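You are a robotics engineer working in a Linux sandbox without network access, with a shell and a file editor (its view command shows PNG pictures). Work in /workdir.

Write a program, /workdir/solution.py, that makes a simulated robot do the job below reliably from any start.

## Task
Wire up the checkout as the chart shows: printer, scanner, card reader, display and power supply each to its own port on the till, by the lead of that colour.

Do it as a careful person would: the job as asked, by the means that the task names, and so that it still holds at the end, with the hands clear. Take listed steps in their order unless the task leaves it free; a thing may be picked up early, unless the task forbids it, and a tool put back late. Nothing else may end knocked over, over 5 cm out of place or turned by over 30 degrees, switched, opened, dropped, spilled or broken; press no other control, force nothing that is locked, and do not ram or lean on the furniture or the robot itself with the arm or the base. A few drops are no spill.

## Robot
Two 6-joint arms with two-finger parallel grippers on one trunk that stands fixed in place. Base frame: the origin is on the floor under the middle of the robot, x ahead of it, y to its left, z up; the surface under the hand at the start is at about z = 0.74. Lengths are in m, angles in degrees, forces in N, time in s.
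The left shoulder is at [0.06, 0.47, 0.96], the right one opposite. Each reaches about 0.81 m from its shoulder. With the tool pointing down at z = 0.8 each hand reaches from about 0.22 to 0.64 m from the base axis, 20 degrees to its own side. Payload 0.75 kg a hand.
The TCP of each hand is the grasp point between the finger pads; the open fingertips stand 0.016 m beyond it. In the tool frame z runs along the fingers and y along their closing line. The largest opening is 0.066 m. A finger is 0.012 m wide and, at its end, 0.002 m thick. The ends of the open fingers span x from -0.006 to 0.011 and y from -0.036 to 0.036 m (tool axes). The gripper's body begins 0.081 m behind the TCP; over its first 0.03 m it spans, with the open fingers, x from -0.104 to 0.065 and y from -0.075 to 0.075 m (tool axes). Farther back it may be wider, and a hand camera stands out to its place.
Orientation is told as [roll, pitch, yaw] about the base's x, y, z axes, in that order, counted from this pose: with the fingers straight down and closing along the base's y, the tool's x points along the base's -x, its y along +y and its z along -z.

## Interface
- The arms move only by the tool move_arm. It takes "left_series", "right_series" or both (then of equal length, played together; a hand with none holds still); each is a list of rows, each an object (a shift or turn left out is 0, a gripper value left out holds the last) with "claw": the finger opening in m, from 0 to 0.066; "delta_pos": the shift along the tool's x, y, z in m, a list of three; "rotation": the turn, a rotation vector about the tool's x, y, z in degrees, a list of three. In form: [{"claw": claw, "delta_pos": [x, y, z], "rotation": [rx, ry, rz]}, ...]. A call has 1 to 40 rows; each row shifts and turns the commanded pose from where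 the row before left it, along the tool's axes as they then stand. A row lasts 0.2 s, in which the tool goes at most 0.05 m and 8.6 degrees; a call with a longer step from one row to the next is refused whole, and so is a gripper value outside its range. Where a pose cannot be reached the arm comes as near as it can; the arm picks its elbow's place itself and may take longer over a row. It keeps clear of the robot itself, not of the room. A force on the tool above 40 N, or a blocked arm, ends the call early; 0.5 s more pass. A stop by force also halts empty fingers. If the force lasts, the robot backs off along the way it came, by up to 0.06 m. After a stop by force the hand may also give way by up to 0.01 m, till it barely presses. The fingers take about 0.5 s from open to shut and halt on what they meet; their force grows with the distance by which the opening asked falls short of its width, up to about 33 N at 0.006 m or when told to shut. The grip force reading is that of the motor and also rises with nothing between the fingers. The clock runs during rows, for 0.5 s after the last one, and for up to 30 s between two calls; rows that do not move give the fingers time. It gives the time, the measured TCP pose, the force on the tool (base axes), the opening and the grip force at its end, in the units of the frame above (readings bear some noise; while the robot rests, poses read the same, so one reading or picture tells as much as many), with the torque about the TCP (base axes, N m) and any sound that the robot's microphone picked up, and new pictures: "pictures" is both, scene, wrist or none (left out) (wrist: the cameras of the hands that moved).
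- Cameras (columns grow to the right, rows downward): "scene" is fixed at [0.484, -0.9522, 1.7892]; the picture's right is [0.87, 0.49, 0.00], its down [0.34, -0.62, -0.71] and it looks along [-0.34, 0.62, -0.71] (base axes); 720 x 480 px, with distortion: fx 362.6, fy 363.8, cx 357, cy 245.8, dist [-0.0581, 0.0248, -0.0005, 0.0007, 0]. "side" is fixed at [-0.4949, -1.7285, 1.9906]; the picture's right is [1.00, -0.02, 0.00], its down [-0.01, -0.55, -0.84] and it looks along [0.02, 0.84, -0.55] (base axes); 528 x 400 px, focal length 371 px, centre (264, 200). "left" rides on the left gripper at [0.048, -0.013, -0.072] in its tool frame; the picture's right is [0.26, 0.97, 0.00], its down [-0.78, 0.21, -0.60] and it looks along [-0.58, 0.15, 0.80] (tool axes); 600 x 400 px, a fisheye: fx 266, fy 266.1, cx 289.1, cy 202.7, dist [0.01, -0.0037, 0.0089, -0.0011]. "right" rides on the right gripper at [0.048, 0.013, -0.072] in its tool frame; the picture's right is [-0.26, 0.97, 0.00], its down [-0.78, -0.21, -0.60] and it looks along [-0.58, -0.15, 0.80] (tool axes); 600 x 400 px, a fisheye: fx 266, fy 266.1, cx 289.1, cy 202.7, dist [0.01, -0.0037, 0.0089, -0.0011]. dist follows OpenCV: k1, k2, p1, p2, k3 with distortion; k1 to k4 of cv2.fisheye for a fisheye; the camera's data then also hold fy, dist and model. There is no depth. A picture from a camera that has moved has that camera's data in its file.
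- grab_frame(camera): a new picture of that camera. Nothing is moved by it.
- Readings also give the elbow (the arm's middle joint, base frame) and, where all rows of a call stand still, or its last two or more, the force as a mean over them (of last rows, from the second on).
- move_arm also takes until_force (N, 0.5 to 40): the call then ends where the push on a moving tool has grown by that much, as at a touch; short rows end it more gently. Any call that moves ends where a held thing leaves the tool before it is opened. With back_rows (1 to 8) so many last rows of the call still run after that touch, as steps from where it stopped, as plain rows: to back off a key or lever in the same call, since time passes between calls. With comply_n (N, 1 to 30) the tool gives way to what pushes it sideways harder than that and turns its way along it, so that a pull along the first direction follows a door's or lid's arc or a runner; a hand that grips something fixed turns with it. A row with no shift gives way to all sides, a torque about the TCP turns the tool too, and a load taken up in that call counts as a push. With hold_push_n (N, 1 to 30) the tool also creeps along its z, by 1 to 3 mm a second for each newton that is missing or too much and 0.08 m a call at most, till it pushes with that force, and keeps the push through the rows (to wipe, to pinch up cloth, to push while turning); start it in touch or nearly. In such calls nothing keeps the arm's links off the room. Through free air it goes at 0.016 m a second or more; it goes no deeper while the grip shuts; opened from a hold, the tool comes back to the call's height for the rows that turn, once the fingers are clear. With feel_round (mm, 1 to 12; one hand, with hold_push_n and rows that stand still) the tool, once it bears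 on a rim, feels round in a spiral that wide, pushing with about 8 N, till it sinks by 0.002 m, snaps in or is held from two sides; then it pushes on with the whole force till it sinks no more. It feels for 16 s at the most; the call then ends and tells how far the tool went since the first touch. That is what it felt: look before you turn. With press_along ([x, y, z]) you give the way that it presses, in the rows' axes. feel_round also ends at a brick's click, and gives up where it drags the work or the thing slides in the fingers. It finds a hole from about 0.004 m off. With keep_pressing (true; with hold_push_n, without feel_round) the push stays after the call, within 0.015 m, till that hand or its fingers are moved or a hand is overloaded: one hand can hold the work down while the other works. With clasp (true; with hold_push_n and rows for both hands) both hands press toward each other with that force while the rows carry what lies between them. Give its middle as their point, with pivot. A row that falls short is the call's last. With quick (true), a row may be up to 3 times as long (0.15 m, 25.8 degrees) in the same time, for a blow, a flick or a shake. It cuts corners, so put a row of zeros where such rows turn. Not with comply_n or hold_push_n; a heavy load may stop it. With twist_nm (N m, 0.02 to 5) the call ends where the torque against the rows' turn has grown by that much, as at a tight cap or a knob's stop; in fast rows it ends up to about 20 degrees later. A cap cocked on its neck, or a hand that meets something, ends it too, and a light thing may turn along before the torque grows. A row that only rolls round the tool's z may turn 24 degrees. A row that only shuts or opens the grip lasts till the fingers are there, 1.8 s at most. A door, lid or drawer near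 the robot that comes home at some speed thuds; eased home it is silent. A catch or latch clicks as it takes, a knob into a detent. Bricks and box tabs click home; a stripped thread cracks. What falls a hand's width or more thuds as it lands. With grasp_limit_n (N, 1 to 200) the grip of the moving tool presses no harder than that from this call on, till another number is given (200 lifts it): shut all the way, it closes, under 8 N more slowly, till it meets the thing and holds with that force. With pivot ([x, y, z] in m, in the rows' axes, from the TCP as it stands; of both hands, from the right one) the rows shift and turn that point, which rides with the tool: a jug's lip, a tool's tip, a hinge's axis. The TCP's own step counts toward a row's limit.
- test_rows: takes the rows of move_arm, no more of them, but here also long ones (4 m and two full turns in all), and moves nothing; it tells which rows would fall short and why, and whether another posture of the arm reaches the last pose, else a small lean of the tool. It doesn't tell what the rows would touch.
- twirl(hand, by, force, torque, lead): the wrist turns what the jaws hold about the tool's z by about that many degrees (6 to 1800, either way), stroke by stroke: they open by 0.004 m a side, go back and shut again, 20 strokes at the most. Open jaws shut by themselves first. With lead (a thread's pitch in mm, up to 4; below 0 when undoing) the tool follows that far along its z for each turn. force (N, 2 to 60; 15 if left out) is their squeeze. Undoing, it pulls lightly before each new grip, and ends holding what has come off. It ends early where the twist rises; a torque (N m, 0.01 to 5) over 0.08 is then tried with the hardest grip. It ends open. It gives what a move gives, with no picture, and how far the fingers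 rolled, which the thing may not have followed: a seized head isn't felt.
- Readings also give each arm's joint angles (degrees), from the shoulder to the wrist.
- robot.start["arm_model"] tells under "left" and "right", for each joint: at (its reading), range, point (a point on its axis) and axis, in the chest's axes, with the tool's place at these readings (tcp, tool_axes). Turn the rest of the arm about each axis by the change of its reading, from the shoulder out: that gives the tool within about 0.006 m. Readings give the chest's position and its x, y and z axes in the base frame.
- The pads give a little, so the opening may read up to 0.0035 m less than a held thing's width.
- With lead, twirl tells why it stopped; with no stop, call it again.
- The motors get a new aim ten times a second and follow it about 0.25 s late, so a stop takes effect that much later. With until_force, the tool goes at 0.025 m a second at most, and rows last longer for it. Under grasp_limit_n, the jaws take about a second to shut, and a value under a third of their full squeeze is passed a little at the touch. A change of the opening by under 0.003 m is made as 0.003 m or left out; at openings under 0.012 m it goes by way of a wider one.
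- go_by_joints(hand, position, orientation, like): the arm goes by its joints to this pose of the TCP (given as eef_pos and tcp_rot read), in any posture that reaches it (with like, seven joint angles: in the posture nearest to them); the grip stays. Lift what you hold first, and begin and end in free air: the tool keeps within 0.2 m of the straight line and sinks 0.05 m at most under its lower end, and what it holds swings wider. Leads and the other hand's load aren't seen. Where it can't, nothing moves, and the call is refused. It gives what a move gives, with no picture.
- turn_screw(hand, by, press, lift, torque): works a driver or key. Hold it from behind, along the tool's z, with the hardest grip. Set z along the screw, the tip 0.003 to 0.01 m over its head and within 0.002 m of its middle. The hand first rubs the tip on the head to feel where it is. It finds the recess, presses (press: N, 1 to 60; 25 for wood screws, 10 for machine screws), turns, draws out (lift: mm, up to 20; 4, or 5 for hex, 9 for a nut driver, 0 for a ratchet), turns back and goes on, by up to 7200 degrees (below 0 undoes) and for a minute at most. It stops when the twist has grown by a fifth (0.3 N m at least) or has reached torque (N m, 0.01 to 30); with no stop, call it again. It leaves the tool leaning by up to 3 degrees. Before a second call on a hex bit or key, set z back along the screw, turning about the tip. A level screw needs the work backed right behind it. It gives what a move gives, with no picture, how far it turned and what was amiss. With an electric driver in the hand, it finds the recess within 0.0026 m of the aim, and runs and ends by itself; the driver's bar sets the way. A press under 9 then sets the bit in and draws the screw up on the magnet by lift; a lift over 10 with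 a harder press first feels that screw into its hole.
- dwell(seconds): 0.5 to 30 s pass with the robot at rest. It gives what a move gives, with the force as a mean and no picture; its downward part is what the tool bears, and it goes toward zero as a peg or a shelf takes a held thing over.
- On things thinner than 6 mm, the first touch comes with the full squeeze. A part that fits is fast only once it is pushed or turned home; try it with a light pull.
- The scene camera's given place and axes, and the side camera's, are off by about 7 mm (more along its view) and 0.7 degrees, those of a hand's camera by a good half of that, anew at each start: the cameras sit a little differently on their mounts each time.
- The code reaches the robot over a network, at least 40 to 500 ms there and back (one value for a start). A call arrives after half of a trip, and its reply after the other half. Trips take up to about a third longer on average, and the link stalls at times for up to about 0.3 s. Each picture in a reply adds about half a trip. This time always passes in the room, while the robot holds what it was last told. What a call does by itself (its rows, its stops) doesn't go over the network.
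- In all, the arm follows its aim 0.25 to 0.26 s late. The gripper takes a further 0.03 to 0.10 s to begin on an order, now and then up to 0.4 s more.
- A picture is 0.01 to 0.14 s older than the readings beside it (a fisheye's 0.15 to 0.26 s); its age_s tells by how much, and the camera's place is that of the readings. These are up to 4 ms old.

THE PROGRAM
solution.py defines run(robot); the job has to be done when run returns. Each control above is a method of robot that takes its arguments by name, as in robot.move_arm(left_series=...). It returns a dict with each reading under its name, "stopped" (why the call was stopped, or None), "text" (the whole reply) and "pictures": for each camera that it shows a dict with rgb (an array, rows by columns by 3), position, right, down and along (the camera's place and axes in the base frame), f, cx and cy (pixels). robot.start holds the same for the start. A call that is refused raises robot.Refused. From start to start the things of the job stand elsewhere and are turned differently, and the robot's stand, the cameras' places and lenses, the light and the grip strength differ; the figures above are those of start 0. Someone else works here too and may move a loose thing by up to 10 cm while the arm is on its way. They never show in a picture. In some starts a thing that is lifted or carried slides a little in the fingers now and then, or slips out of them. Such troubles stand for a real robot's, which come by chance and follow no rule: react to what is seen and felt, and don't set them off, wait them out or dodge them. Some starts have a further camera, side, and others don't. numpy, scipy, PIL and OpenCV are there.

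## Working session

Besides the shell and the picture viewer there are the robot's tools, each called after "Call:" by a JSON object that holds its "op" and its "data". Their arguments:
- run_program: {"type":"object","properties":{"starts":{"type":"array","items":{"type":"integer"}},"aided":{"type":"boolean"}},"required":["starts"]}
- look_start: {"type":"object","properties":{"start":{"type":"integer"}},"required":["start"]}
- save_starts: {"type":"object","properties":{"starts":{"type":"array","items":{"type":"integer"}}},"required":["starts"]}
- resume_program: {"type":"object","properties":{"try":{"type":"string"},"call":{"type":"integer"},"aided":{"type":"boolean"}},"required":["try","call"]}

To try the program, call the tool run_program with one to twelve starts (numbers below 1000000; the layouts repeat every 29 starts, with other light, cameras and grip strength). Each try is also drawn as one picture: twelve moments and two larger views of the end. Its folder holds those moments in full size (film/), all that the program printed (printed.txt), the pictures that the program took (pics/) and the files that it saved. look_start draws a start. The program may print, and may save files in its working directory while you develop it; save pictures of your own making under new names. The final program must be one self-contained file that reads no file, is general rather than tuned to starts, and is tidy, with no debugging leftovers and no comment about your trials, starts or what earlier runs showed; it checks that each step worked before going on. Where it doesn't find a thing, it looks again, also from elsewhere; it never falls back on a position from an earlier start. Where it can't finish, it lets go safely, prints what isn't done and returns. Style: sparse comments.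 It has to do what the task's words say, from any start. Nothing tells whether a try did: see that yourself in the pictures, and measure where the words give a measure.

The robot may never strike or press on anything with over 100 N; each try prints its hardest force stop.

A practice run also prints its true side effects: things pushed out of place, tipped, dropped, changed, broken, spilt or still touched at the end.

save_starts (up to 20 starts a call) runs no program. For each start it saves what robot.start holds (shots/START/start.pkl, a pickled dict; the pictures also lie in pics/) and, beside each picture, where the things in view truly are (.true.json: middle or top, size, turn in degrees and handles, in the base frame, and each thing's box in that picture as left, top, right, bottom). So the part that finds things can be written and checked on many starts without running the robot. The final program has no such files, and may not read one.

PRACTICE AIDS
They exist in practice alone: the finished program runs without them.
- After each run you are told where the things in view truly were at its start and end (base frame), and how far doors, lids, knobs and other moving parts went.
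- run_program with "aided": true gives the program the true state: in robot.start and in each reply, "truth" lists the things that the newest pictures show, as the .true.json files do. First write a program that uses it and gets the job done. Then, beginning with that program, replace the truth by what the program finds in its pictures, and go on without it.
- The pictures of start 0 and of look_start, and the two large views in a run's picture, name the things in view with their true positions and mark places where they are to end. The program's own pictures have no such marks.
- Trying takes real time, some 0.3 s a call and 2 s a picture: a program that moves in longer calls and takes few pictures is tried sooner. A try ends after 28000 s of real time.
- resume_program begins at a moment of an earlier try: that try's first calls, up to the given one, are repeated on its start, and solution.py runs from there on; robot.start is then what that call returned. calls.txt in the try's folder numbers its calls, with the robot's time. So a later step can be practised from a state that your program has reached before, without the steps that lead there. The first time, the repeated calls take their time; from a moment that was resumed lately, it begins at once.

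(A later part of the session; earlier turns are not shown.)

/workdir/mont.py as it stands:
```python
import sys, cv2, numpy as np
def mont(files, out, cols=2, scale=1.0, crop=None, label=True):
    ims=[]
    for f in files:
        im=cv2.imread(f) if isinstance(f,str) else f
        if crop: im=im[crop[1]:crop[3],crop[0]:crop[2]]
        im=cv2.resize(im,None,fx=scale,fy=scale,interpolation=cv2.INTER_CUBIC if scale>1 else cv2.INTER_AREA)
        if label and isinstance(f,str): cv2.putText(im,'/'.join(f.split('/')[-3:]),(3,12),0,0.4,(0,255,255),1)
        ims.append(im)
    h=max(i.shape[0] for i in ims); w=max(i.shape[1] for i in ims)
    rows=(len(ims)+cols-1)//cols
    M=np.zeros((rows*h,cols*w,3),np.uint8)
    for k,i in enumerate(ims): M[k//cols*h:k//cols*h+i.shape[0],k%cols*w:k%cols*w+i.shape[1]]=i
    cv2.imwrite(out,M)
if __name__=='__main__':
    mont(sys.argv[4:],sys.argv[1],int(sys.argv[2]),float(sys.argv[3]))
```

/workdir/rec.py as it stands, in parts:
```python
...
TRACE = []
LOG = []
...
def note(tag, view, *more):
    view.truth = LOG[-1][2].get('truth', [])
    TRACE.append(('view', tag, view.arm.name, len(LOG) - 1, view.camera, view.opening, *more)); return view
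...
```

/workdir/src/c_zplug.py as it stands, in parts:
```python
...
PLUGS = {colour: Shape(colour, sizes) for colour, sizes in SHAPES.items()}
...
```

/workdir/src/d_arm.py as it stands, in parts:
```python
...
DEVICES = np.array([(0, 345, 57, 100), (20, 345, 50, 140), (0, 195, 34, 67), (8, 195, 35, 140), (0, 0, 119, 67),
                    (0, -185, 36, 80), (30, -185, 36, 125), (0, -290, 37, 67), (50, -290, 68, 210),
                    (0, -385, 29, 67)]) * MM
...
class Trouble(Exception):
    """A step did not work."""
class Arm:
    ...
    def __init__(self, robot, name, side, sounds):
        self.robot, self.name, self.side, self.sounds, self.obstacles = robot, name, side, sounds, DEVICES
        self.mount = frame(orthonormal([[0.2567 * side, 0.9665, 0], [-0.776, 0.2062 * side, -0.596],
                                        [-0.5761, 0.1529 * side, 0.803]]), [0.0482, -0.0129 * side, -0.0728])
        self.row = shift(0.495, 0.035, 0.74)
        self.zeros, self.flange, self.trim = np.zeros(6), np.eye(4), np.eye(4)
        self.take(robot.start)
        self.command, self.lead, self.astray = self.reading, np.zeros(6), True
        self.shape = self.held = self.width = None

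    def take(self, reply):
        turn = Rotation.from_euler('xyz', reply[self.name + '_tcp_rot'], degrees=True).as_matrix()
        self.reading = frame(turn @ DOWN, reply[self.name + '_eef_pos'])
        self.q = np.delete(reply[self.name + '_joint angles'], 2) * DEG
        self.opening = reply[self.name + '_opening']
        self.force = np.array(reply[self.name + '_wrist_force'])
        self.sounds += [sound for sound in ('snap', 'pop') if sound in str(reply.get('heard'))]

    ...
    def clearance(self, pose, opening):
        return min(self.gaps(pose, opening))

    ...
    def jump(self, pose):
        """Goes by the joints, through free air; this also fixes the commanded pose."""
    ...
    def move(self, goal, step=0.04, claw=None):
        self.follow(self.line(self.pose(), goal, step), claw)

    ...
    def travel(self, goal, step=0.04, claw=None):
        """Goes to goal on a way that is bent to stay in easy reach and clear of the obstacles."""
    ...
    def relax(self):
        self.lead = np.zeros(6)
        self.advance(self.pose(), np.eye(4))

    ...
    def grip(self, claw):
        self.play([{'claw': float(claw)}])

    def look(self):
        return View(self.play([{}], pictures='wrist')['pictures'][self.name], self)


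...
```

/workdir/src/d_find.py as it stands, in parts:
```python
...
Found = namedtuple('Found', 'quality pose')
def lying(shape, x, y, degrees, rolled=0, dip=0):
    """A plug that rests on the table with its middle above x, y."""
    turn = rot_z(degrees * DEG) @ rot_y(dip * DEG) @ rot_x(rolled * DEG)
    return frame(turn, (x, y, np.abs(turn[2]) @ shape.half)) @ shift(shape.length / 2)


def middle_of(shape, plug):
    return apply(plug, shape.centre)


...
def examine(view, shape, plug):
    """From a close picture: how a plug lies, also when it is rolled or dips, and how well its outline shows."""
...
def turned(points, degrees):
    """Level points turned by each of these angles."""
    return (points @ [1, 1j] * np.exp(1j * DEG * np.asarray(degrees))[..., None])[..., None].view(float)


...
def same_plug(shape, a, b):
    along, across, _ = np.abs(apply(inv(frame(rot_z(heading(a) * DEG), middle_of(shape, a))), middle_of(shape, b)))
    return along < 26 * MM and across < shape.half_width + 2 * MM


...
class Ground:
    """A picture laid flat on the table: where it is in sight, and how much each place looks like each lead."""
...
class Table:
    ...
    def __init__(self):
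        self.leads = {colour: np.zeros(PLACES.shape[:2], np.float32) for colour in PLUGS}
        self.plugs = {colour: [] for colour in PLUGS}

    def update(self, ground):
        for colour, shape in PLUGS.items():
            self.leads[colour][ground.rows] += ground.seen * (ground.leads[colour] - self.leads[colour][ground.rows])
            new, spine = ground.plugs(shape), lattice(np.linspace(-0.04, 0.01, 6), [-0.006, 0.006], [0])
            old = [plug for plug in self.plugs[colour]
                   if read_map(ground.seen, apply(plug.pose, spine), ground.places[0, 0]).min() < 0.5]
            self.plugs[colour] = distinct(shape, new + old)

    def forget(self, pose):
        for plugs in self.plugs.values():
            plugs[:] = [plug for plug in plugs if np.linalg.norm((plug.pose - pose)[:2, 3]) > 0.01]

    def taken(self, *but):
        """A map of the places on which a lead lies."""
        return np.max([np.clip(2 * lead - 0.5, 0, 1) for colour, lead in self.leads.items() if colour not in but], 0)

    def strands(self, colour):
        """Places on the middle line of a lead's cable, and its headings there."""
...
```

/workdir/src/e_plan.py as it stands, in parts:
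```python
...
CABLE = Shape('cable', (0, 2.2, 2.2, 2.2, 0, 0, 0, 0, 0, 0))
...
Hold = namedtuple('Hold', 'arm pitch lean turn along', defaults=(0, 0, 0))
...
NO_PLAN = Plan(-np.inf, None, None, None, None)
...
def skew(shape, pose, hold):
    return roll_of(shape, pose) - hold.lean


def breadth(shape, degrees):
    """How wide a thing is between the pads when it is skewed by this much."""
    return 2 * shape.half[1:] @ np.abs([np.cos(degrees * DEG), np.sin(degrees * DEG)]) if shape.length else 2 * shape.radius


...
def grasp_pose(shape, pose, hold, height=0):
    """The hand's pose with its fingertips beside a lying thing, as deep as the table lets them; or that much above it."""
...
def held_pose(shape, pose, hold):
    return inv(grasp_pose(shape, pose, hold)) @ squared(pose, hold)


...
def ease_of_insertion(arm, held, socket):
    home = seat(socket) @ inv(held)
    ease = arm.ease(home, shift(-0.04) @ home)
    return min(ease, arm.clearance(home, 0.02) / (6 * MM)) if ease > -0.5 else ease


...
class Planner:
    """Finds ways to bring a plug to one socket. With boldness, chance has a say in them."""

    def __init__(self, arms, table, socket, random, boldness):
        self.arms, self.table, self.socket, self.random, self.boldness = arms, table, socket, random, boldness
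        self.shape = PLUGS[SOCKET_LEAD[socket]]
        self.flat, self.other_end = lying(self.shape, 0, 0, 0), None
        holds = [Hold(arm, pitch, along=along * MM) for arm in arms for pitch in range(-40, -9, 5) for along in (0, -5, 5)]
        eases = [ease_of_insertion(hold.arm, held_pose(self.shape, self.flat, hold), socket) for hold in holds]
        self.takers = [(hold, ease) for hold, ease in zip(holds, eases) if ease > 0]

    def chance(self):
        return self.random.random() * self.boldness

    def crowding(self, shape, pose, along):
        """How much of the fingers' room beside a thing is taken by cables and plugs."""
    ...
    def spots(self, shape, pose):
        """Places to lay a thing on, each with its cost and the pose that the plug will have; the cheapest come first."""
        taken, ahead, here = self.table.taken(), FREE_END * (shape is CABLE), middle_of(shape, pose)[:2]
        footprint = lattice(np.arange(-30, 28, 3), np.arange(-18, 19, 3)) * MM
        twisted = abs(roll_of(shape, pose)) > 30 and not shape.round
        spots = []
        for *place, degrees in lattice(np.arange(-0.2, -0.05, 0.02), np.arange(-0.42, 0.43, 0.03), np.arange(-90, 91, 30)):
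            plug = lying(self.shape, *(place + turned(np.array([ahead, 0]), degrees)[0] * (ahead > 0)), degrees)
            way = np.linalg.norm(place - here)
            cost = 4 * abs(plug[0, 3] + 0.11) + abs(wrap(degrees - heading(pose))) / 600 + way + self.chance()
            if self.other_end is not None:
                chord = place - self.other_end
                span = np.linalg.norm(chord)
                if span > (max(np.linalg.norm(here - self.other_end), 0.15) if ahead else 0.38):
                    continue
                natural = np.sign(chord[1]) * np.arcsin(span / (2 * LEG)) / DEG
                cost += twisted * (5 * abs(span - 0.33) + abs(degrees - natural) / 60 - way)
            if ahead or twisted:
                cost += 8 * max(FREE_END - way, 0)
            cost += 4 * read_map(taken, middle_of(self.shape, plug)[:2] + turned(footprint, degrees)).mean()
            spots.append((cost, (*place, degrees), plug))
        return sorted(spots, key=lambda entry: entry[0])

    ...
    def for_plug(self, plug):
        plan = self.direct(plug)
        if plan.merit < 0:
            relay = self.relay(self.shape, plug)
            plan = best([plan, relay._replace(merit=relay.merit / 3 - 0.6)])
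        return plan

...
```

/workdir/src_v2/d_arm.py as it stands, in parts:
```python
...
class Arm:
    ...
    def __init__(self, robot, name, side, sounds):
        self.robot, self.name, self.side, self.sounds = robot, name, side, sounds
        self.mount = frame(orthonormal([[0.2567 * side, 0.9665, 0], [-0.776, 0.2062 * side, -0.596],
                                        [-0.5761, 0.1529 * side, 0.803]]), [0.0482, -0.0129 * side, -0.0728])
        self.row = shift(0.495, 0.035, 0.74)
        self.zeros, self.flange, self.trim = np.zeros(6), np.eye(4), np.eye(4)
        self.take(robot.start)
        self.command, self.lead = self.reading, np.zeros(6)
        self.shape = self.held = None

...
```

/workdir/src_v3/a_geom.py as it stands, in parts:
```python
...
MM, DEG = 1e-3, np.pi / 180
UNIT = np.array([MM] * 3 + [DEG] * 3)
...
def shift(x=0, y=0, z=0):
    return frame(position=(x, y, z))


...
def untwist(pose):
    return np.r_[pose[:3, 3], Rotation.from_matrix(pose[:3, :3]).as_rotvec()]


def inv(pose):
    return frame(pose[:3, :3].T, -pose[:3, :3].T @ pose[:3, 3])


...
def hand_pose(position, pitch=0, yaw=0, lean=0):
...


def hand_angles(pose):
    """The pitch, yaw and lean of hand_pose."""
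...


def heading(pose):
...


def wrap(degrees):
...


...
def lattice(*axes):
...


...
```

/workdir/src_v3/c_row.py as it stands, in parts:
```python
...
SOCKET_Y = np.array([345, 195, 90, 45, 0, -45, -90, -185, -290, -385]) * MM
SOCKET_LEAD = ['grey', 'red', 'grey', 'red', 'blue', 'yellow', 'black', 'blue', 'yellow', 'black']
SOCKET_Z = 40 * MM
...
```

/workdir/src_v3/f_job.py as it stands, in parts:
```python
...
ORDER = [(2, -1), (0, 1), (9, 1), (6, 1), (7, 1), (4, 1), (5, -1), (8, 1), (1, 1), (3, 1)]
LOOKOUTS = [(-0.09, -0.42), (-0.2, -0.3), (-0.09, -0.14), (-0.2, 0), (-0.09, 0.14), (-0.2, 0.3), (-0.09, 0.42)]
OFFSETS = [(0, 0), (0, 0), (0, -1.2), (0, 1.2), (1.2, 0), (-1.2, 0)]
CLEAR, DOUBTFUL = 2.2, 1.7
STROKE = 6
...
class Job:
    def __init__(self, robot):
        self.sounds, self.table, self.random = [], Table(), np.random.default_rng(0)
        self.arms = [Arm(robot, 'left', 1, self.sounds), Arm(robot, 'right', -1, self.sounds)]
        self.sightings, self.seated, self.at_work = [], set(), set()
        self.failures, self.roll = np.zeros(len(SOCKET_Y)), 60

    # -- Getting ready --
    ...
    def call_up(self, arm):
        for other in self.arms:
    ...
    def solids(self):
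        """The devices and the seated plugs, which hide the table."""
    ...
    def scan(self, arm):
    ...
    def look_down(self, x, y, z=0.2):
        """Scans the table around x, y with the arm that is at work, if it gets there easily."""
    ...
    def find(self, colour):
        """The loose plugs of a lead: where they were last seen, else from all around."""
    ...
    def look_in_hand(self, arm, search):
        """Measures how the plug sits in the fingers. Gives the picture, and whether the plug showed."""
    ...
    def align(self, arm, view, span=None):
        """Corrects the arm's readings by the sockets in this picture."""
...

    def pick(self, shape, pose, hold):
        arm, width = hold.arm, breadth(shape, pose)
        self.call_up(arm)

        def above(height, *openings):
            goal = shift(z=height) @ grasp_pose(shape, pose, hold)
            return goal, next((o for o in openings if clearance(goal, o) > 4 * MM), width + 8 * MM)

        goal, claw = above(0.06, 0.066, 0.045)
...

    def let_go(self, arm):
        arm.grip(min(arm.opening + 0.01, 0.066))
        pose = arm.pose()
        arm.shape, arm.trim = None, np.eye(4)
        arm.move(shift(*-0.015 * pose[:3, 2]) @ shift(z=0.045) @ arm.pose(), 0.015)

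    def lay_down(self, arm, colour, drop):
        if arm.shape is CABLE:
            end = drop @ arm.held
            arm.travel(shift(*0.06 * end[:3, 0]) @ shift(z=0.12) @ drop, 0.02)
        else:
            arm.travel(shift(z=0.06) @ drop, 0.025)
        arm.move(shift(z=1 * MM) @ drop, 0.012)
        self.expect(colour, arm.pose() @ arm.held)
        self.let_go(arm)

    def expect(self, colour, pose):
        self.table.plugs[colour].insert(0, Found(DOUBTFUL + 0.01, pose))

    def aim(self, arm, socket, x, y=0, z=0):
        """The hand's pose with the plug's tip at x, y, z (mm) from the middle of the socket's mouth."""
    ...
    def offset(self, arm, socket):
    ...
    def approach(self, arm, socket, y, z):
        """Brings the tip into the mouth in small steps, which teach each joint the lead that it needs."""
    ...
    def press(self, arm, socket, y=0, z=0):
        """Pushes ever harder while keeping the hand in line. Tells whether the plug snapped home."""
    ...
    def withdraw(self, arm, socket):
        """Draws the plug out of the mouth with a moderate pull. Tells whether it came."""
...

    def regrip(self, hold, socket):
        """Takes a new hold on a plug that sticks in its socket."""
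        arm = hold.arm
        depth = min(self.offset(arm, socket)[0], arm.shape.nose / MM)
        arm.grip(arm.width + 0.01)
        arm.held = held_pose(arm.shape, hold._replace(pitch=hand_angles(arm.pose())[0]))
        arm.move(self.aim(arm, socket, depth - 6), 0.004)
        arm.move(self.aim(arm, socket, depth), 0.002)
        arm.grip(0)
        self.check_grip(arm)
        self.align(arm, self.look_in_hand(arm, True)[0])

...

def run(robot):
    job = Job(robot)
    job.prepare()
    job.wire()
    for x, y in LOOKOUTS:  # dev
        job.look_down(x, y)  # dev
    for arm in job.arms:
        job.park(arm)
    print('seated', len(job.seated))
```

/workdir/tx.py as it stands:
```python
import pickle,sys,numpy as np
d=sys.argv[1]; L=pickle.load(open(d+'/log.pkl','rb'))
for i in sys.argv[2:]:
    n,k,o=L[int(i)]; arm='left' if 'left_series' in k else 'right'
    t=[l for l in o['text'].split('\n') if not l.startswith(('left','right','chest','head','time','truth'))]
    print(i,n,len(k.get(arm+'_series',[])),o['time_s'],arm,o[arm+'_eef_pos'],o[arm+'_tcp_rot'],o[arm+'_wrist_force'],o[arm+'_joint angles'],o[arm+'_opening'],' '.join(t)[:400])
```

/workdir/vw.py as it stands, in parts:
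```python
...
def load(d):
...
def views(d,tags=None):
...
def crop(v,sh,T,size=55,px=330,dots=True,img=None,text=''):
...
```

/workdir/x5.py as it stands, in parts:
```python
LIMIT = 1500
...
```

```bash
cd /workdir && python - <<'E'
p='src/e_plan.py'; s=open(p).read()
s=s.replace("turned(np.array([ahead, 0]), degrees)[0] * (ahead > 0))","turned(np.array([ahead, 0]), degrees)[0])")
s=s.replace('''    def __init__(self, arms, table, socket, random, boldness):
        self.arms, self.table, self.socket, self.random, self.boldness = arms, table, socket, random, boldness
        self.shape = PLUGS[SOCKET_LEAD[socket]]
        self.flat, self.other_end = lying(self.shape, 0, 0, 0), None
        holds = [Hold(arm, pitch, along=along * MM) for arm in arms for pitch in range(-40, -9, 5) for along in (0, -5, 5)]
        eases = [ease_of_insertion(hold.arm, held_pose(self.shape, self.flat, hold), socket) for hold in holds]
''','''    def __init__(self, arms, table, socket, other_end, random, boldness):
        self.arms, self.table, self.other_end, self.random, self.boldness = arms, table, other_end, random, boldness
        self.shape = shape = PLUGS[SOCKET_LEAD[socket]]
        holds = [Hold(arm, pitch, along=along * MM) for arm in arms for pitch in range(-40, -9, 5) for along in (0, -5, 5)]
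        eases = [ease_of_insertion(hold.arm, held_pose(shape, lying(shape, 0, 0, 0), hold), socket) for hold in holds]
''')
s=s.replace('''"""Finds ways to bring a plug to one socket. With boldness, chance has a say in them."""''','''"""Finds ways to bring a plug to one socket, given where the lead's other end is. Boldness gives chance a say."""''')
open(p,'w').write(s)

p='src/f_job.py'; s=open(p).read()
s=s.replace('''        self.failures, self.roll = np.zeros(len(SOCKET_Y)), 60
''','''        self.failures, self.handled = np.zeros(len(SOCKET_Y)), set()
''')
a=s.index('    def pick(self'); b=s.index('    def let_go(')
s=s[:a]+'''    def come_above(self, plan, height, *openings):
        arm, goal = plan.hold.arm, grasp_pose(plan.shape, plan.pose, plan.hold, height)
        self.call_up(arm)
        narrow = breadth(plan.shape, skew(plan.shape, plan.pose, plan.hold)) + 0.01
        claw = next((opening for opening in openings if arm.clearance(goal, opening) > 4 * MM), narrow)
        if height > 0.05:
            arm.travel(goal, claw=claw)
        else:
            arm.move(goal, claw=claw)

    def find_again(self, plan):
        """The plan with the thing's pose as the hand above it shows it."""
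        shape, colour = plan.shape, self.colour
        self.table.forget(plan.pose)
        ground = self.scan(plan.hold.arm)
        note('hover', ground.view, shape.colour, plan.pose)  # dev
        poses = [plug.pose for plug in self.table.plugs[colour]]
        if shape is CABLE:
            poses = [lying(CABLE, *place, heading(plan.pose) + (degrees - heading(plan.pose) + 90) % 180 - 90)
                     for place, degrees in zip(*self.table.strands(colour))]
        gaps = [np.linalg.norm((pose - plan.pose)[:2, 3]) / 0.02 + abs(wrap(heading(pose) - heading(plan.pose))) / 50
                for pose in poses]
        if min(gaps, default=1) >= 1:
            raise Trouble(f'the {colour} lead does not lie as it was seen')
        return plan._replace(pose=poses[np.argmin(gaps)])

    def inspect(self, plan):
        """The plan with the plug's pose as a close picture shows it."""
        self.come_above(plan, 0.025, 0.042)
        view = plan.hold.arm.look()
        pose, showing = examine(view, plan.shape, plan.pose)
        note('close', view, plan.shape.colour, pose, showing)  # dev
        if showing < 0.25:
            self.table.doubt(plan.shape.colour, plan.pose)
            raise Trouble(f'the {plan.shape.colour} plug does not show between the fingers')
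        return plan._replace(pose=pose)

    def take_aim(self, planner, plan):
        """Brings the hand close above the thing, and adapts the plan to how it truly lies."""
        self.come_above(plan, 0.06, 0.066, 0.045)
        plan = self.find_again(plan)
        if plan.shape is CABLE:
            self.come_above(plan, 0.025, 0.042)
            return self.find_again(plan)
        plan = self.inspect(plan)
        before, plan = plan, planner.for_plug(plan.pose)
        if not plan.hold:
            raise Trouble(f'the {self.colour} plug cannot be taken as it lies')
        TRACE.append(('replan', plan.hold[1:], plan.hold.arm.name, plan.merit, plan.pose, plan.drop))  # dev
        old, new = before.hold, plan.hold
        if (old.arm, old.turn) != (new.arm, new.turn):
            self.come_above(before, 0.07)
            self.come_above(plan, 0.06, 0.045)
        elif abs(old.lean - new.lean) < 8 and abs(old.pitch - new.pitch) < 12:
            return plan
        return self.inspect(plan)

    def pick(self, plan, crowded):
        shape, pose, hold, arm = plan.shape, plan.pose, plan.hold, plan.hold.arm
        goal, width = grasp_pose(shape, pose, hold), breadth(shape, skew(shape, pose, hold))
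        arm.move(grasp_pose(shape, pose, hold, 0.018), 0.008)
        arm.grip(width + (0.007 if crowded else 0.009 if abs(hold.lean) > 8 else 0.012))
        arm.move(goal, 0.008)
        TRACE.append(('grasp', untwist(inv(goal) @ arm.pose()) / UNIT, crowded))  # dev
        if (arm.pose() - goal)[2, 3] > 5 * MM:
            raise Trouble(f'the fingers do not get down beside the {self.colour} lead')
        arm.grip(0)
        arm.shape, arm.held = shape, held_pose(shape, pose, hold)
        self.check_grip(arm, plan.drop is None)
        arm.move(shift(z=0.12 if shape is CABLE else 0.06) @ goal, 0.015)
        self.check_grip(arm, plan.drop is None)
        self.table.forget(pose)
        self.handled.add(self.colour)

    def check_grip(self, arm, by_sides=True):
        shape = arm.shape
        least, most = 2 * shape.half_width - 2.5 * MM, 2 * shape.half_width + 0.5 * MM
        if shape is CABLE:
            least = 0.8 * MM
        elif shape.round or not by_sides:
            least, most = 2 * min(shape.half) - 2.5 * MM, 2 * np.hypot(*shape.half[1:])
        TRACE.append(('opening', arm.opening, 2 * shape.half_width))  # dev
        if not least < arm.opening < most:
            raise Trouble(f'the fingers do not hold the {self.colour} lead as they should')

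'''+s[b:]
s=s.replace('''    def lay_down(self, arm, colour, drop):''','''    def lay_down(self, arm, drop):''')
s=s.replace('''        self.expect(colour, arm.pose() @ arm.held)
        self.let_go(arm)

    def expect(self, colour, pose):
        self.table.plugs[colour].insert(0, Found(DOUBTFUL + 0.01, pose))
''','''        self.leave(arm)

    def leave(self, arm):
        """Lets go on the table, and notes where to look for the plug."""
        self.table.plugs[self.colour].insert(0, Found(DOUBTFUL + 0.01, arm.pose() @ arm.held))
        self.let_go(arm)
''')
a=s.index('    def regrip(self'); b=s.index('def run(robot)')
s=s[:a]+'''    def regrip(self, arm, socket):
        """Takes a new hold on a plug that sticks in its socket."""
        shape, depth = arm.shape, np.clip(self.offset(arm, socket)[0], arm.shape.nose / MM - STROKE, arm.shape.nose / MM)
        arm.grip(2 * shape.half_width + 0.01)
        arm.held = held_pose(shape, lying(shape, 0, 0, 0), Hold(arm, hand_angles(arm.pose())[0], along=-2 * MM))
        arm.move(self.aim(arm, socket, depth - 6), 0.004)
        arm.move(self.aim(arm, socket, depth), 0.002)
        arm.grip(0)
        self.check_grip(arm)
        self.align(arm, self.look_in_hand(arm, True)[0])

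    def insert(self, arm, socket):
        arm.travel(self.aim(arm, socket, -90, 0, 20), 0.025)
        for y, z in OFFSETS:
            arm.move(self.aim(arm, socket, -90), 0.02)
            if arm.astray:
                arm.jump(self.aim(arm, socket, -90))
            self.check_grip(arm)
            if not self.look_in_hand(arm, True)[1] and not arm.shape.round:
                raise Trouble(f'the {self.colour} plug does not show in the fingers')
            if ease_of_insertion(arm, arm.held, socket) < -0.4:
                raise Trouble(f'the {self.colour} plug has shifted in the fingers')
            arm.move(self.aim(arm, socket, -28), 0.015)
            view = arm.look()
            note('row', view)  # dev
            self.align(arm, view, (6, 6, 6))
            self.approach(arm, socket, y, z)
            for _ in range(3):
                if self.press(arm, socket, y, z):
                    TRACE.append(('seated', socket))  # dev
                    self.note_seated(self.seated | {socket})
                    self.let_go(arm)
                    note('seat', arm.look(), socket)  # dev
                    return
                note('stuck', arm.look(), arm.shape.colour, arm.held)  # dev
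                if self.withdraw(arm, socket):
                    break
                self.regrip(arm, socket)
                y = z = 0
            else:
                self.let_go(arm)
                raise Trouble(f'the {self.colour} plug sticks halfway')
        raise Trouble(f'the {self.colour} plug does not go in')

    def note_seated(self, sockets):
        self.seated = sockets
        for arm in self.arms:
            arm.obstacles = np.vstack([DEVICES] + [(-0.042, SOCKET_Y[k], 0.011, SOCKET_Z + 0.007) for k in sockets])

    def recover(self, arm):
        """Lays down what the hand holds and brings it into free air."""
        arm.relax()
        if arm.shape is not None:
            pose, (pitch, yaw, _) = arm.pose(), hand_angles(arm.pose())
            if pose[2, 3] > 0.03 and arm.opening > 1 * MM:
                spot = hand_pose((np.clip(pose[0, 3], -0.18, -0.12), pose[1, 3], 0.022), pitch, yaw)
                arm.move(shift(spot[0, 3] - pose[0, 3]) @ pose, 0.015)
                arm.move(spot, 0.012)
            self.leave(arm)
        pose = arm.pose()
        if pose[2, 3] < 0.06:
            arm.move(shift(*-0.03 * pose[:3, 2]) @ pose, 0.015)
        pose[2, 3] = max(pose[2, 3], 0.14)
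        arm.travel(pose)
        arm.jump(arm.pose())

    # -- The sockets in turn --

    def choose(self, socket, nearer):
        """The next step toward filling a socket, and its planner."""
        shape, failures = PLUGS[self.colour], self.failures[socket]
        plugs = sorted(self.find(self.colour), key=lambda plug: -nearer * plug[0, 3])
        ends = [np.array([-0.02, SOCKET_Y[k]]) for k in self.seated if SOCKET_LEAD[k] == self.colour]
        choices = []
        for plug in plugs or [None]:
            others = ends + [middle_of(shape, other)[:2] for other in plugs if other is not plug] + [None]
            planner = Planner(self.arms, self.table, socket, others[0], self.random, min(0.15 * failures, 0.6))
            plan = NO_PLAN if plug is None else planner.for_plug(plug)
            second = 0.7 * bool(choices and self.colour not in self.handled)
            choices.append((plan.merit - second + planner.chance(), planner, plan, plug))
        worth, planner, plan, _ = max(choices, key=lambda choice: choice[0])
        if worth < -1.5 or failures % 4 == 3:
            _, tugger, _, plug = choices[self.random.integers(len(choices))]
            tug = tugger.tug(plug)
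            planner, plan = (tugger, tug) if tug.hold else (planner, plan)
        if not plan.hold:
            raise Trouble(f'no loose {self.colour} plug is in reach')
        return planner, plan

    def work_on(self, socket, nearer):
        """Takes one plug a step further: into the socket, or to where it can be taken to the socket."""
        self.colour = SOCKET_LEAD[socket]
        planner, plan = self.choose(socket, nearer)
        TRACE.append(('plan', socket, plan.hold[1:], plan.hold.arm.name, plan.merit, plan.pose, plan.shape.colour, plan.drop, len(LOG)))  # dev
        plan = self.take_aim(planner, plan)
        self.pick(plan, planner.crowding(plan.shape, plan.pose, plan.hold.along) > 0.08)
        if plan.drop is None:
            self.insert(plan.hold.arm, socket)
        else:
            self.lay_down(plan.hold.arm, plan.drop)

    def wire(self):
        for x, y in LOOKOUTS:
            self.look_down(x, y)
        for steps in (6, 4):
            for socket, nearer in ORDER:
                for _ in range(steps):
                    if socket in self.seated:
                        break
                    try:
                        self.work_on(socket, nearer)
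                    except Trouble as trouble:
                        TRACE.append(('trouble', socket, str(trouble)))  # dev
                        self.failures[socket] += 1
                        for arm in self.at_work:
                            for _ in range(3):
                                try:
                                    self.recover(arm)
                                    break
                                except Trouble as trouble:
                                    TRACE.append(('trouble', socket, 'recover ' + str(trouble)))  # dev
                    if LOG[-1][2]['time_s'] > LIMIT: return  # dev


'''+s[b:]
s=s.replace("self.failures, self.handled = np.zeros(len(SOCKET_Y)), set()","self.failures, self.handled, self.colour = np.zeros(len(SOCKET_Y)), set(), None")
open(p,'w').write(s)

p='src/d_arm.py'; s=open(p).read()
s=s.replace("self.shape = self.held = self.width = None","self.shape = self.held = None")
open(p,'w').write(s)

p='src/d_find.py'; s=open(p).read()
s=s.replace('''        self.plugs = {colour: [] for colour in PLUGS}

    def update''','''        self.plugs, self.doubts = {colour: [] for colour in PLUGS}, {colour: [] for colour in PLUGS}

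    def update''')
s=s.replace('''            new, spine = ground.plugs(shape), lattice(np.linspace(-0.04, 0.01, 6), [-0.006, 0.006], [0])
''','''            new = [Found(quality - 0.3 * sum(same_plug(shape, pose, other) for other in self.doubts[colour]), pose)
                   for quality, pose in ground.plugs(shape)]
            spine = lattice(np.linspace(-0.04, 0.01, 6), [-0.006, 0.006], [0])
''')
s=s.replace('''    def taken(self''','''    def doubt(self, colour, pose):
        """What looks like a plug there counts for less from now on."""
        self.doubts[colour].append(pose)
        self.forget(pose)

    def taken(self''')
open(p,'w').write(s)
E
./build.sh x5.py rec.py; cat > g3.py <<'E'
from vw import *
import time
class R: pass
def P(p): return None if p is None else f'({p[0,3]*1000:.0f},{p[1,3]*1000:.0f},{heading(p):.0f})'
def job_at(d,part=slice(0,7)):
    L,T=load(d); r=R(); r.start=L[0][2]; job=Job(r); cal=[t for t in T if t[0]=='cal'][0]
    for a,c in zip(job.arms,cal[2]): a.row=cal[1]; a.zeros,a.flange,a.mount=c
    for v in list(views(d,['down']))[part]:
        job.note_seated(set(v.seated)); job.table.update(Ground(v,job.solids()))
    job.look_down=lambda *a:None
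    return job
if __name__=='__main__':
  for d in sys.argv[1:]:
    job=job_at(d); print(d[-2:],job.arms[0].row[:2,3].round(2))
    for k,n in ((0,1),(1,1),(3,-1),(4,1),(7,-1),(5,-1),(8,1),(6,1),(9,-1)):
            job.colour=SOCKET_LEAD[k]; t=time.time()
            try: pl,p=job.choose(k,n); h=p.hold; print(f' {k} {p.shape.colour[:3]} {p.merit:.1f} {h.arm.name[0]}{h.pitch},{h.lean:.0f},{h.turn},{h.along*1000:.0f} {P(p.pose)}',('->'+P(p.drop@held_pose(p.shape,p.pose,p.hold))) if p.drop is not None else '',f'{time.time()-t:.0f}s',end=' |')
            except Trouble as e: print(k,e,round(time.time()-t,1))
    print()
E
python g3.py runs/014_start4[3456] runs/014_start5[134]
```

```text
43 [0.49 0.04]
 0 gre -0.2 r-25,0,0,0 (-167,-344,-97) ->(-147,-38,-30) 1s | 1 red 0.6 l-20,-10,0,0 (-69,447,87)  0s | 3 red 0.7 l-25,-10,0,0 (-69,447,87)  0s | 4 blu 0.1 r-40,0,0,0 (-206,-64,100)  0s | 7 blu 0.5 r-30,9,0,0 (-249,-90,102)  0s | 5 yel 0.9 l-30,0,0,0 (-233,29,-117)  0s | 8 yel -0.1 l-25,1,0,0 (-195,16,-116) ->(-127,37,30) 1s | 6 bla 0.6 r-30,-9,0,0 (-49,52,70)  0s | 9 bla 0.4 r-25,0,0,0 (-87,63,69)  0s |
44 [0.49 0.04]
 0 gre -0.3 r-12,-0,180,0 (-58,-327,-117) ->(-120,-75,-90) 1s | 1 red 0.6 l-25,-10,0,0 (-71,369,88)  0s | 3 red 0.7 l-25,-10,0,0 (-71,369,88)  0s | 4 blu 1.0 l-25,0,0,0 (-206,71,82)  0s | 7 blu 0.4 r-20,17,0,0 (-246,76,83)  0s | 5 yel 0.7 l-30,-6,0,0 (-184,143,-81)  0s | 8 yel -0.1 l-35,-0,0,0 (-145,150,-81) ->(-107,7,30) 1s | 6 bla 0.4 r-35,-9,0,0 (-40,54,85)  0s | 9 bla 0.5 r-25,0,0,0 (-80,57,85)  0s |
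45 [ 0.44 -0.  ]
 0 gre -0.3 r-25,-0,180,0 (-12,-472,-91) ->(-112,-103,-60) 1s | 1 red 1.0 l-25,0,0,0 (-69,279,58)  0s | 3 red 1.0 l-25,0,0,0 (-103,300,58)  0s | 4 blu 0.9 r-25,0,0,0 (-167,-127,118)  0s | 7 blu 0.8 r-25,0,0,0 (-203,-146,119)  0s | 5 yel 0.7 l-35,0,0,0 (-192,31,-117)  0s | 8 yel -0.1 l-25,0,0,0 (-157,12,-117) ->(-113,-73,-60) 1s | 6 bla -0.1 l-12,-0,0,0 (-98,83,-78) ->(-113,133,60) 0s | 9 bla -0.3 l-12,-0,0,0 (-98,83,-78) ->(-85,30,0) 1s |
46 [0.54 0.14]
 0 gre -0.2 r-12,0,0,0 (-52,-423,-78) ->(-192,-223,-60) 1s | 1 red 0.5 l-15,-6,0,0 (-78,435,124)  0s | 3 red 1.0 l-25,0,0,0 (-111,412,124)  0s | 4 blu 0.7 l-15,0,0,0 (-153,-45,98)  0s | 7 blu 0.9 r-25,0,0,0 (-193,-52,99)  0s | 5 yel 1.0 l-25,0,0,0 (-181,90,-108)  0s | 8 yel -0.2 l-25,2,0,0 (-143,79,-107) ->(-192,-223,-60) 2s | 6 bla 0.2 l-25,-17,0,0 (-47,119,104)  0s | 9 bla -0.2 l-12,-0,0,0 (-86,109,104) ->(-93,-47,60) 1s |
51 [0.49 0.04]
 0 gre -0.2 r-12,0,0,0 (-59,-329,-75) ->(-112,-73,-60) 1s | 1 red 0.8 l-20,0,0,0 (-67,299,82)  0s | 3 red 0.8 l-20,0,0,0 (-67,299,82)  0s | 4 blu -0.5 l-25,-13,180,0 (-39,-39,93) ->(-133,313,60) 1s | 7 blu 0.7 r-15,0,0,0 (-79,-44,95)  0s | 5 yel 0.9 l-30,0,0,0 (-204,50,-108)  0s | 8 yel -0.1 l-25,0,0,0 (-166,37,-107) ->(-107,7,30) 1s | 6 bla -0.2 l-12,0,180,-8 (-72,123,117) ->(-113,43,60) 1s | 9 bla -0.2 l-12,1,180,0 (-108,105,117) ->(-120,15,90) 1s |
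53 [0.44 0.14]
 0 gre -0.2 r-25,0,0,0 (-124,-372,-70) ->(-67,-188,-30) 1s | 1 red -0.8 l-25,1,180,0 (27,478,105) ->(-100,75,-90) 1s | 3 red -0.1 l-25,-0,180,0 (-10,468,106) ->(-100,435,90) 1s | 4 blu 0.7 l-25,0,0,0 (-127,-25,92)  0s | 7 blu 0.7 r-25,0,0,0 (-167,-21,91)  0s | 5 yel 0.6 l-40,-6,0,0 (-231,51,-125)  0s | 8 yel -0.1 l-25,1,0,0 (-198,27,-125) ->(-100,-45,90) 1s | 6 bla 0.9 l-15,0,0,0 (-62,136,89)  0s | 9 bla -0.1 l-12,0,0,0 (-62,136,89) ->(-100,-75,90) 1s |
54 [0.49 0.04]
 0 gre -0.2 r-25,0,0,0 (-57,-312,-77) ->(-105,-0,-0) 1s | 1 red -0.3 l-35,0,180,8 (-28,407,92) ->(-100,405,90) 0s | 3 red 0.2 l-15,-10,0,0 (-68,405,93)  0s | 4 blu -0.0 r-40,0,0,0 (-157,-54,97)  0s | 7 blu 0.9 r-25,0,0,0 (-197,-59,96)  0s | 5 yel 0.6 l-25,-6,0,0 (-172,88,-83)  0s | 8 yel -0.1 l-12,0,0,0 (-132,93,-82) ->(-107,7,30) 1s | 6 bla -0.1 l-12,0,180,0 (-48,75,107) ->(-120,15,90) 0s | 9 bla 0.0 r-15,-17,0,0 (-86,62,107)  0s |
```

```bash
cd /workdir && cat > g13.py <<'E'
from g3 import *
import glob
np.set_printoptions(precision=0,suppress=True,linewidth=250)
for d in sorted(glob.glob('runs/014*')):
    L,T=load(d); r=R(); r.start=L[0][2]; job=Job(r); cal=[t for t in T if t[0]=='cal'][0]
    for a,c in zip(job.arms,cal[2]): a.row=cal[1]; a.zeros,a.flange,a.mount=c
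    seen=set()
    for t in T:
        if t[0]=='view' and t[1]=='close': i=t[3]; a=job.arms[t[2]=='right']
        if t[0]=='plan': i=None
        if t[0]=='grasp' and i:
            j=i+1
            while L[j][1][a.name+'_series'][0].get('claw')!=0: j+=1
            a.take(L[j-1][2]); p=a.pose(); g=np.array(a.gaps(p,a.opening))*1000
            key=tuple((p[:2,3]*100).round())
            if (g[:2].min()<2 or t[1][2]<-4) and key not in seen: print(d[-2:],p[:3,3]*1000,hand_angles(p),'gaps',g,'err',t[1][:3],'F',L[j-1][2][a.name+'_wrist_force'])
            seen.add(key)
E
python g13.py
```

```text
43 [ -87. -147.   46.] [-22. -84.   1.] gaps [ 28. 141.  58.] err [-14.   2. -23.] F [-3.0, 3.8, 2.8]
43 [-35. 347.  24.] [-25.  -4.  20.] gaps [ -3. 184.  22.] err [-1.  0.  0.] F [0.7, -0.6, 1.2]
43 [-78. 432.  18.] [-20.  90.   1.] gaps [  1. 154.  32.] err [-1.  7.  2.] F [-2.7, 0.3, 0.3]
43 [-44. 432.  22.] [-20.  83. -19.] gaps [ -2. 160.  24.] err [-1.  6. -1.] F [-1.9, 1.1, 1.3]
43 [-30. 427.  23.] [-20.  77. -20.] gaps [ -1. 169.  23.] err [-0.  1.  0.] F [-1.2, 0.1, -0.2]
43 [-21. 423.  22.] [-25.  70. -20.] gaps [ -6. 176.  21.] err [ 1.  3. -0.] F [-0.8, 0.4, -1.1]
44 [-103. -389.   31.] [-16. -16. -10.] gaps [ 57. 131.  41.] err [ -3.  -1. -10.] F [-14.1, -5.1, 31.5]
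44 [-73. 356.  21.] [-25.  89.   0.] gaps [ -2. 160.  32.] err [-1.  1. -1.] F [-1.8, -1.8, 2.8]
44 [-247.   71.   35.] [-25.  58.   0.] gaps [192.  -5.  46.] err [ -8.   2. -13.] F [-1.7, -7.5, 7.6]
44 [-242.   60.   35.] [-25.  57.  -0.] gaps [188.  -4.  46.] err [ -6.   1. -14.] F [-1.8, -5.1, 7.1]
45 [-36. 314.  21.] [-12. -51.  10.] gaps [ -5. 130.  33.] err [-0. -1. -0.] F [-1.7, 0.8, -1.7]
45 [-119. -150.   29.] [-16.  62.  -0.] gaps [56. 58. 44.] err [-6. -3. -8.] F [-4.6, -4.1, 15.2]
46 [-69. 400.  25.] [-25. 107.  -1.] gaps [-15. 220.  35.] err [-1. -2. -5.] F [-8.2, -2.0, 10.9]
47 [ -54. -273.   21.] [-25. -67.  -0.] gaps [ -4. 167.  32.] err [-0. -1. -1.] F [-2.0, 0.3, 5.9]
47 [-172. -125.   29.] [-26. 115.  -1.] gaps [81. 78. 40.] err [ -2.  -8. -10.] F [-0.3, -1.7, 9.7]
47 [-104. -150.   29.] [-16.  33.   0.] gaps [ 50. 124.  45.] err [-8.  2. -9.] F [-2.5, -3.0, 11.1]
47 [ -79. -113.   29.] [-26.  74.  -0.] gaps [ 11. 144.  40.] err [-9. -2. -6.] F [1.5, 1.6, 7.9]
48 [ -98. -379.   28.] [-16.   4. -10.] gaps [ 54. 125.  39.] err [-3.  5. -8.] F [-7.1, -0.6, 17.1]
48 [-131. -390.   25.] [-16. -14. -10.] gaps [59. 92. 35.] err [-2.  1. -4.] F [-4.7, -1.3, 10.7]
48 [-42. 331.  22.] [-20.  72. -10.] gaps [ -6. 165.  30.] err [-1.  0. -1.] F [1.1, -0.3, 0.3]
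48 [ -79. -385.   30.] [-25. -82.  -0.] gaps [ 12. 144.  41.] err [ -3.   0. -10.] F [-9.5, -2.4, 25.2]
48 [ -73. -385.   30.] [-26. -84.   0.] gaps [ 12. 151.  41.] err [-4.  1. -9.] F [-4.5, -0.3, 20.3]
49 [-72. 396.  24.] [-25. 116. -10.] gaps [ -5. 171.  30.] err [-0.  1. -3.] F [0.8, -0.2, -1.2]
49 [-248.   38.   31.] [-15. -83.   0.] gaps [174.  -2.  47.] err [ -3.   0. -12.] F [-0.9, 2.2, 1.1]
49 [-239.   84.   22.] [-30. -85. -10.] gaps [153.  -0.  24.] err [ 0. -0.  0.] F [-2.4, 1.5, 0.9]
50 [-162. -409.   27.] [ -15. -115.   -0.] gaps [77. 85. 44.] err [-2.  0. -8.] F [-8.5, -1.6, 29.1]
51 [-34. 284.  22.] [-20.  82. -10.] gaps [ -0. 181.  30.] err [-1.  1. -1.] F [-2.9, 0.4, 3.9]
51 [ -65. -314.   20.] [-25. -76.  -0.] gaps [  2. 158.  31.] err [-0. -2. -0.] F [-3.2, -1.0, 2.9]
53 [-201. -143.   34.] [-21. -54.  -1.] gaps [141. -11.  47.] err [ -8.  -4. -12.] F [-0.7, -0.3, -0.9]
53 [-217. -128.   55.] [-14. -68.  -0.] gaps [148.   0.  72.] err [  1.  11. -38.] F [0.6, -2.0, -0.6]
53 [-224.   74.   74.] [-16. -81.  -0.] gaps [151.   4.  90.] err [-18.  -9. -51.] F [-0.2, 0.1, 0.0]
53 [ 32. 468.  47.] [-24. -74.  -0.] gaps [ 20. 211.  59.] err [ -6.  -1. -27.] F [-1.0, -1.2, -0.6]
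54 [-92. 103.  32.] [ -25. -147.    1.] gaps [  6. 150.  43.] err [ -5.   4. -11.] F [-0.1, 0.5, 13.8]
54 [-140.  108.   30.] [-26. -87.  -0.] gaps [65. 87. 41.] err [-6.  2. -8.] F [-5.0, 6.9, 17.4]
```

```bash
cd /workdir && sed -i "s/if (g\[:2\].min()<2 or t\[1\]\[2\]<-4) and key not in seen: print(.*/if t[1][2]<-4 and key not in seen: goal=p@inv(twist(t[1]*UNIT)); print(d[-2:],j,a.name[0],goal[:3,3]*1000,hand_angles(goal),'gaps',np.array(a.gaps(goal,a.opening))*1000,'err',t[1][:3],'q',a.joints_for(goal)\/DEG,'m',np.array(a.margins(goal))*10)/" g13.py && python g13.py
```

```text
43 218 l [ -90. -142.   19.] [-20. -84.   0.] gaps [ 16. 139.  34.] err [-14.   2. -23.] q [ 56.  73.  25.  11.  62. -28.] m [-8. 34. 94.]
44 110 r [-103. -391.   21.] [-15. -17. -10.] gaps [ 46. 131.  31.] err [ -3.  -1. -10.] q [ 29.  25. 123. -32.  34.  74.] m [39. 15. 63.]
44 596 r [-246.   68.   20.] [-25.  58.   0.] gaps [191. -19.  31.] err [ -8.   2. -13.] q [ 73.  51.  70. -10.  36.  25.] m [18. 16. 95.]
44 648 r [-242.   60.   20.] [-25.  57.   0.] gaps [188. -15.  31.] err [ -6.   1. -14.] q [ 72.  50.  73. -11.  35.  25.] m [19. 15. 95.]
45 822 r [-123. -152.   19.] [-15.  62.   0.] gaps [59. 55. 36.] err [-6. -3. -8.] q [ 47.  27. 119.  12.  22. -28.] m [37.  7. 93.]
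46 837 l [-71. 401.  20.] [-25. 106.   0.] gaps [-15. 219.  31.] err [-1. -2. -5.] q [  1.  38. 100. -29.  53. 125.] m [30. 27. 29.]
47 601 r [-180. -126.   20.] [-25. 116.   0.] gaps [88. 71. 31.] err [ -2.  -8. -10.] q [  47.   37.  102.   36.   39. -101.] m [30. 18. 44.]
47 781 r [-107. -154.   19.] [-15.  33.   0.] gaps [ 41. 121.  36.] err [-8.  2. -9.] q [ 50.  37. 100. -11.  30.  22.] m [29. 12. 98.]
47 871 r [ -82. -118.   20.] [-25.  75.   0.] gaps [ 14. 142.  31.] err [-9. -2. -6.] q [ 44.  41.  94.  26.  27. -57.] m [27. 10. 74.]
48 104 r [ -99. -385.   21.] [-15.   3. -10.] gaps [ 50. 126.  31.] err [-3.  5. -8.] q [ 30.  24. 128. -42.  23.  63.] m [41.  8. 70.]
48 126 r [-132. -392.   21.] [-15. -14. -10.] gaps [53. 92. 31.] err [-2.  1. -4.] q [ 34.  22. 131. -41.  28.  81.] m [42. 11. 58.]
48 320 r [ -79. -386.   20.] [-25. -83.   0.] gaps [  8. 145.  31.] err [ -3.   0. -10.] q [ 32.  34. 108. -31.  51. 136.] m [33. 26. 21.]
48 334 r [ -74. -385.   20.] [-25. -85.   0.] gaps [  8. 151.  31.] err [-4.  1. -9.] q [ 32.  35. 107. -30.  52. 137.] m [32. 27. 21.]
49 547 l [-248.   37.   19.] [-15. -83.   0.] gaps [173. -14.  35.] err [ -3.   0. -12.] q [ 63.  30. 112.  11.  24. -33.] m [34.  8. 90.]
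50 124 r [-163. -409.   19.] [ -15. -117.    0.] gaps [77. 85. 36.] err [-2.  0. -8.] q [ 26.  24. 126. -10.  43. 156.] m [40. 21.  8.]
53 291 r [-199. -138.   20.] [-20. -54.  -0.] gaps [139. -15.  34.] err [ -8.  -4. -12.] q [ 76.  56.  61. -19.  76. 134.] m [14. 43. 23.]
53 310 l [-225. -141.   19.] [-15. -76.   0.] gaps [153. -17.  36.] err [  1.  11. -38.] q [ 71.  38.  96.  -0.  32. -10.] m [ 28.  13. 106.]
53 587 l [-220.   65.   20.] [ -25. -125.    0.] gaps [127.  -7.  31.] err [-18.  -9. -51.] q [  43.   23.  134.   51.   32. -134.] m [43. 13. 23.]
53 815 l [ 34. 463.  20.] [-25. -74.   0.] gaps [  4. 213.  31.] err [ -6.  -1. -27.] q [ -28.   40.   95.   28.   55. -126.] m [28. 29. 28.]
54 478 l [-94. 106.  20.] [ -25. -147.    0.] gaps [  8. 148.  31.] err [ -5.   4. -11.] q [  34.   45.   84.   26.   61. -124.] m [23. 33. 29.]
54 737 l [-142.  110.   20.] [-25. -87.   0.] gaps [67. 85. 31.] err [-6.  2. -8.] q [ 40.  30. 117.  51.  21. -89.] m [36.  6. 53.]
```

```bash
cd /workdir && cat > g14.py <<'E'
from vw import *
ims=[]
for s,js in ((44,[110]),(45,[822]),(47,[601,781,871]),(48,[104,126,320]),(50,[124]),(53,[587,815]),(54,[478,737])):
    d=f'runs/014_start{s}'; L,T=load(d); V=[v for v in views(d,['close']) if any(0<j-v.i<6 for j in js)]
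    for v in V:
        c,pose=v.more[:2]; Tt=inv(v.camera)@pose; im=crop(v,PLUGS[c],Tt,130,300); j=[j for j in js if 0<j-v.i<6][0]
        cv2.putText(im,f"open {L[j-1][2][v.arm.name+'_opening']*1000:.1f} -> {L[j][2][v.arm.name+'_opening']*1000:.1f}",(3,290),0,.5,(0,0,255)); ims.append(im)
mont(ims,'v/a.png',5)
E
python g14.py; python tx.py runs/014_start53 584 585 586 812 813 814
```

```text
584 move_arm 1 962.6 left [0.219, 0.2113, 0.8364] [2.1, -14.5, -86.3] [0.4, -0.8, 1.5] [54.6, 0.7, 0.0, 139.2, 12.6, 27.2, -42.0] 0.0435 
585 move_arm 1 963.6 left [0.2189, 0.2113, 0.8363] [2.1, -14.5, -86.3] [-0.1, -0.2, 0.8] [54.7, 0.7, 0.0, 139.2, 12.6, 27.2, -42.0] 0.0285 
586 move_arm 16 967.4 left [0.2182, 0.2146, 0.8117] [1.7, -14.9, -87.2] [-0.2, 0.1, 0.0] [53.8, 5.1, 0.0, 141.0, 18.3, 21.5, -49.6] 0.0285 
812 move_arm 1 1390.7 left [0.4708, 0.606, 0.8078] [0.5, -22.5, -76.3] [-1.6, -1.0, -0.6] [-28.2, 32.4, 0.0, 96.6, 25.7, 59.1, -119.4] 0.0387 
813 move_arm 1 1391.8 left [0.4707, 0.6063, 0.8078] [0.4, -22.4, -76.4] [-1.4, -1.4, 0.5] [-28.2, 32.4, 0.0, 96.6, 25.6, 59.1, -119.4] 0.0248 
814 move_arm 9 1394.3 left [0.4729, 0.6061, 0.7835] [0.3, -22.5, -79.3] [-1.0, -1.2, -0.6] [-28.0, 36.3, 0.0, 95.2, 25.6, 58.0, -122.8] 0.0248 
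```

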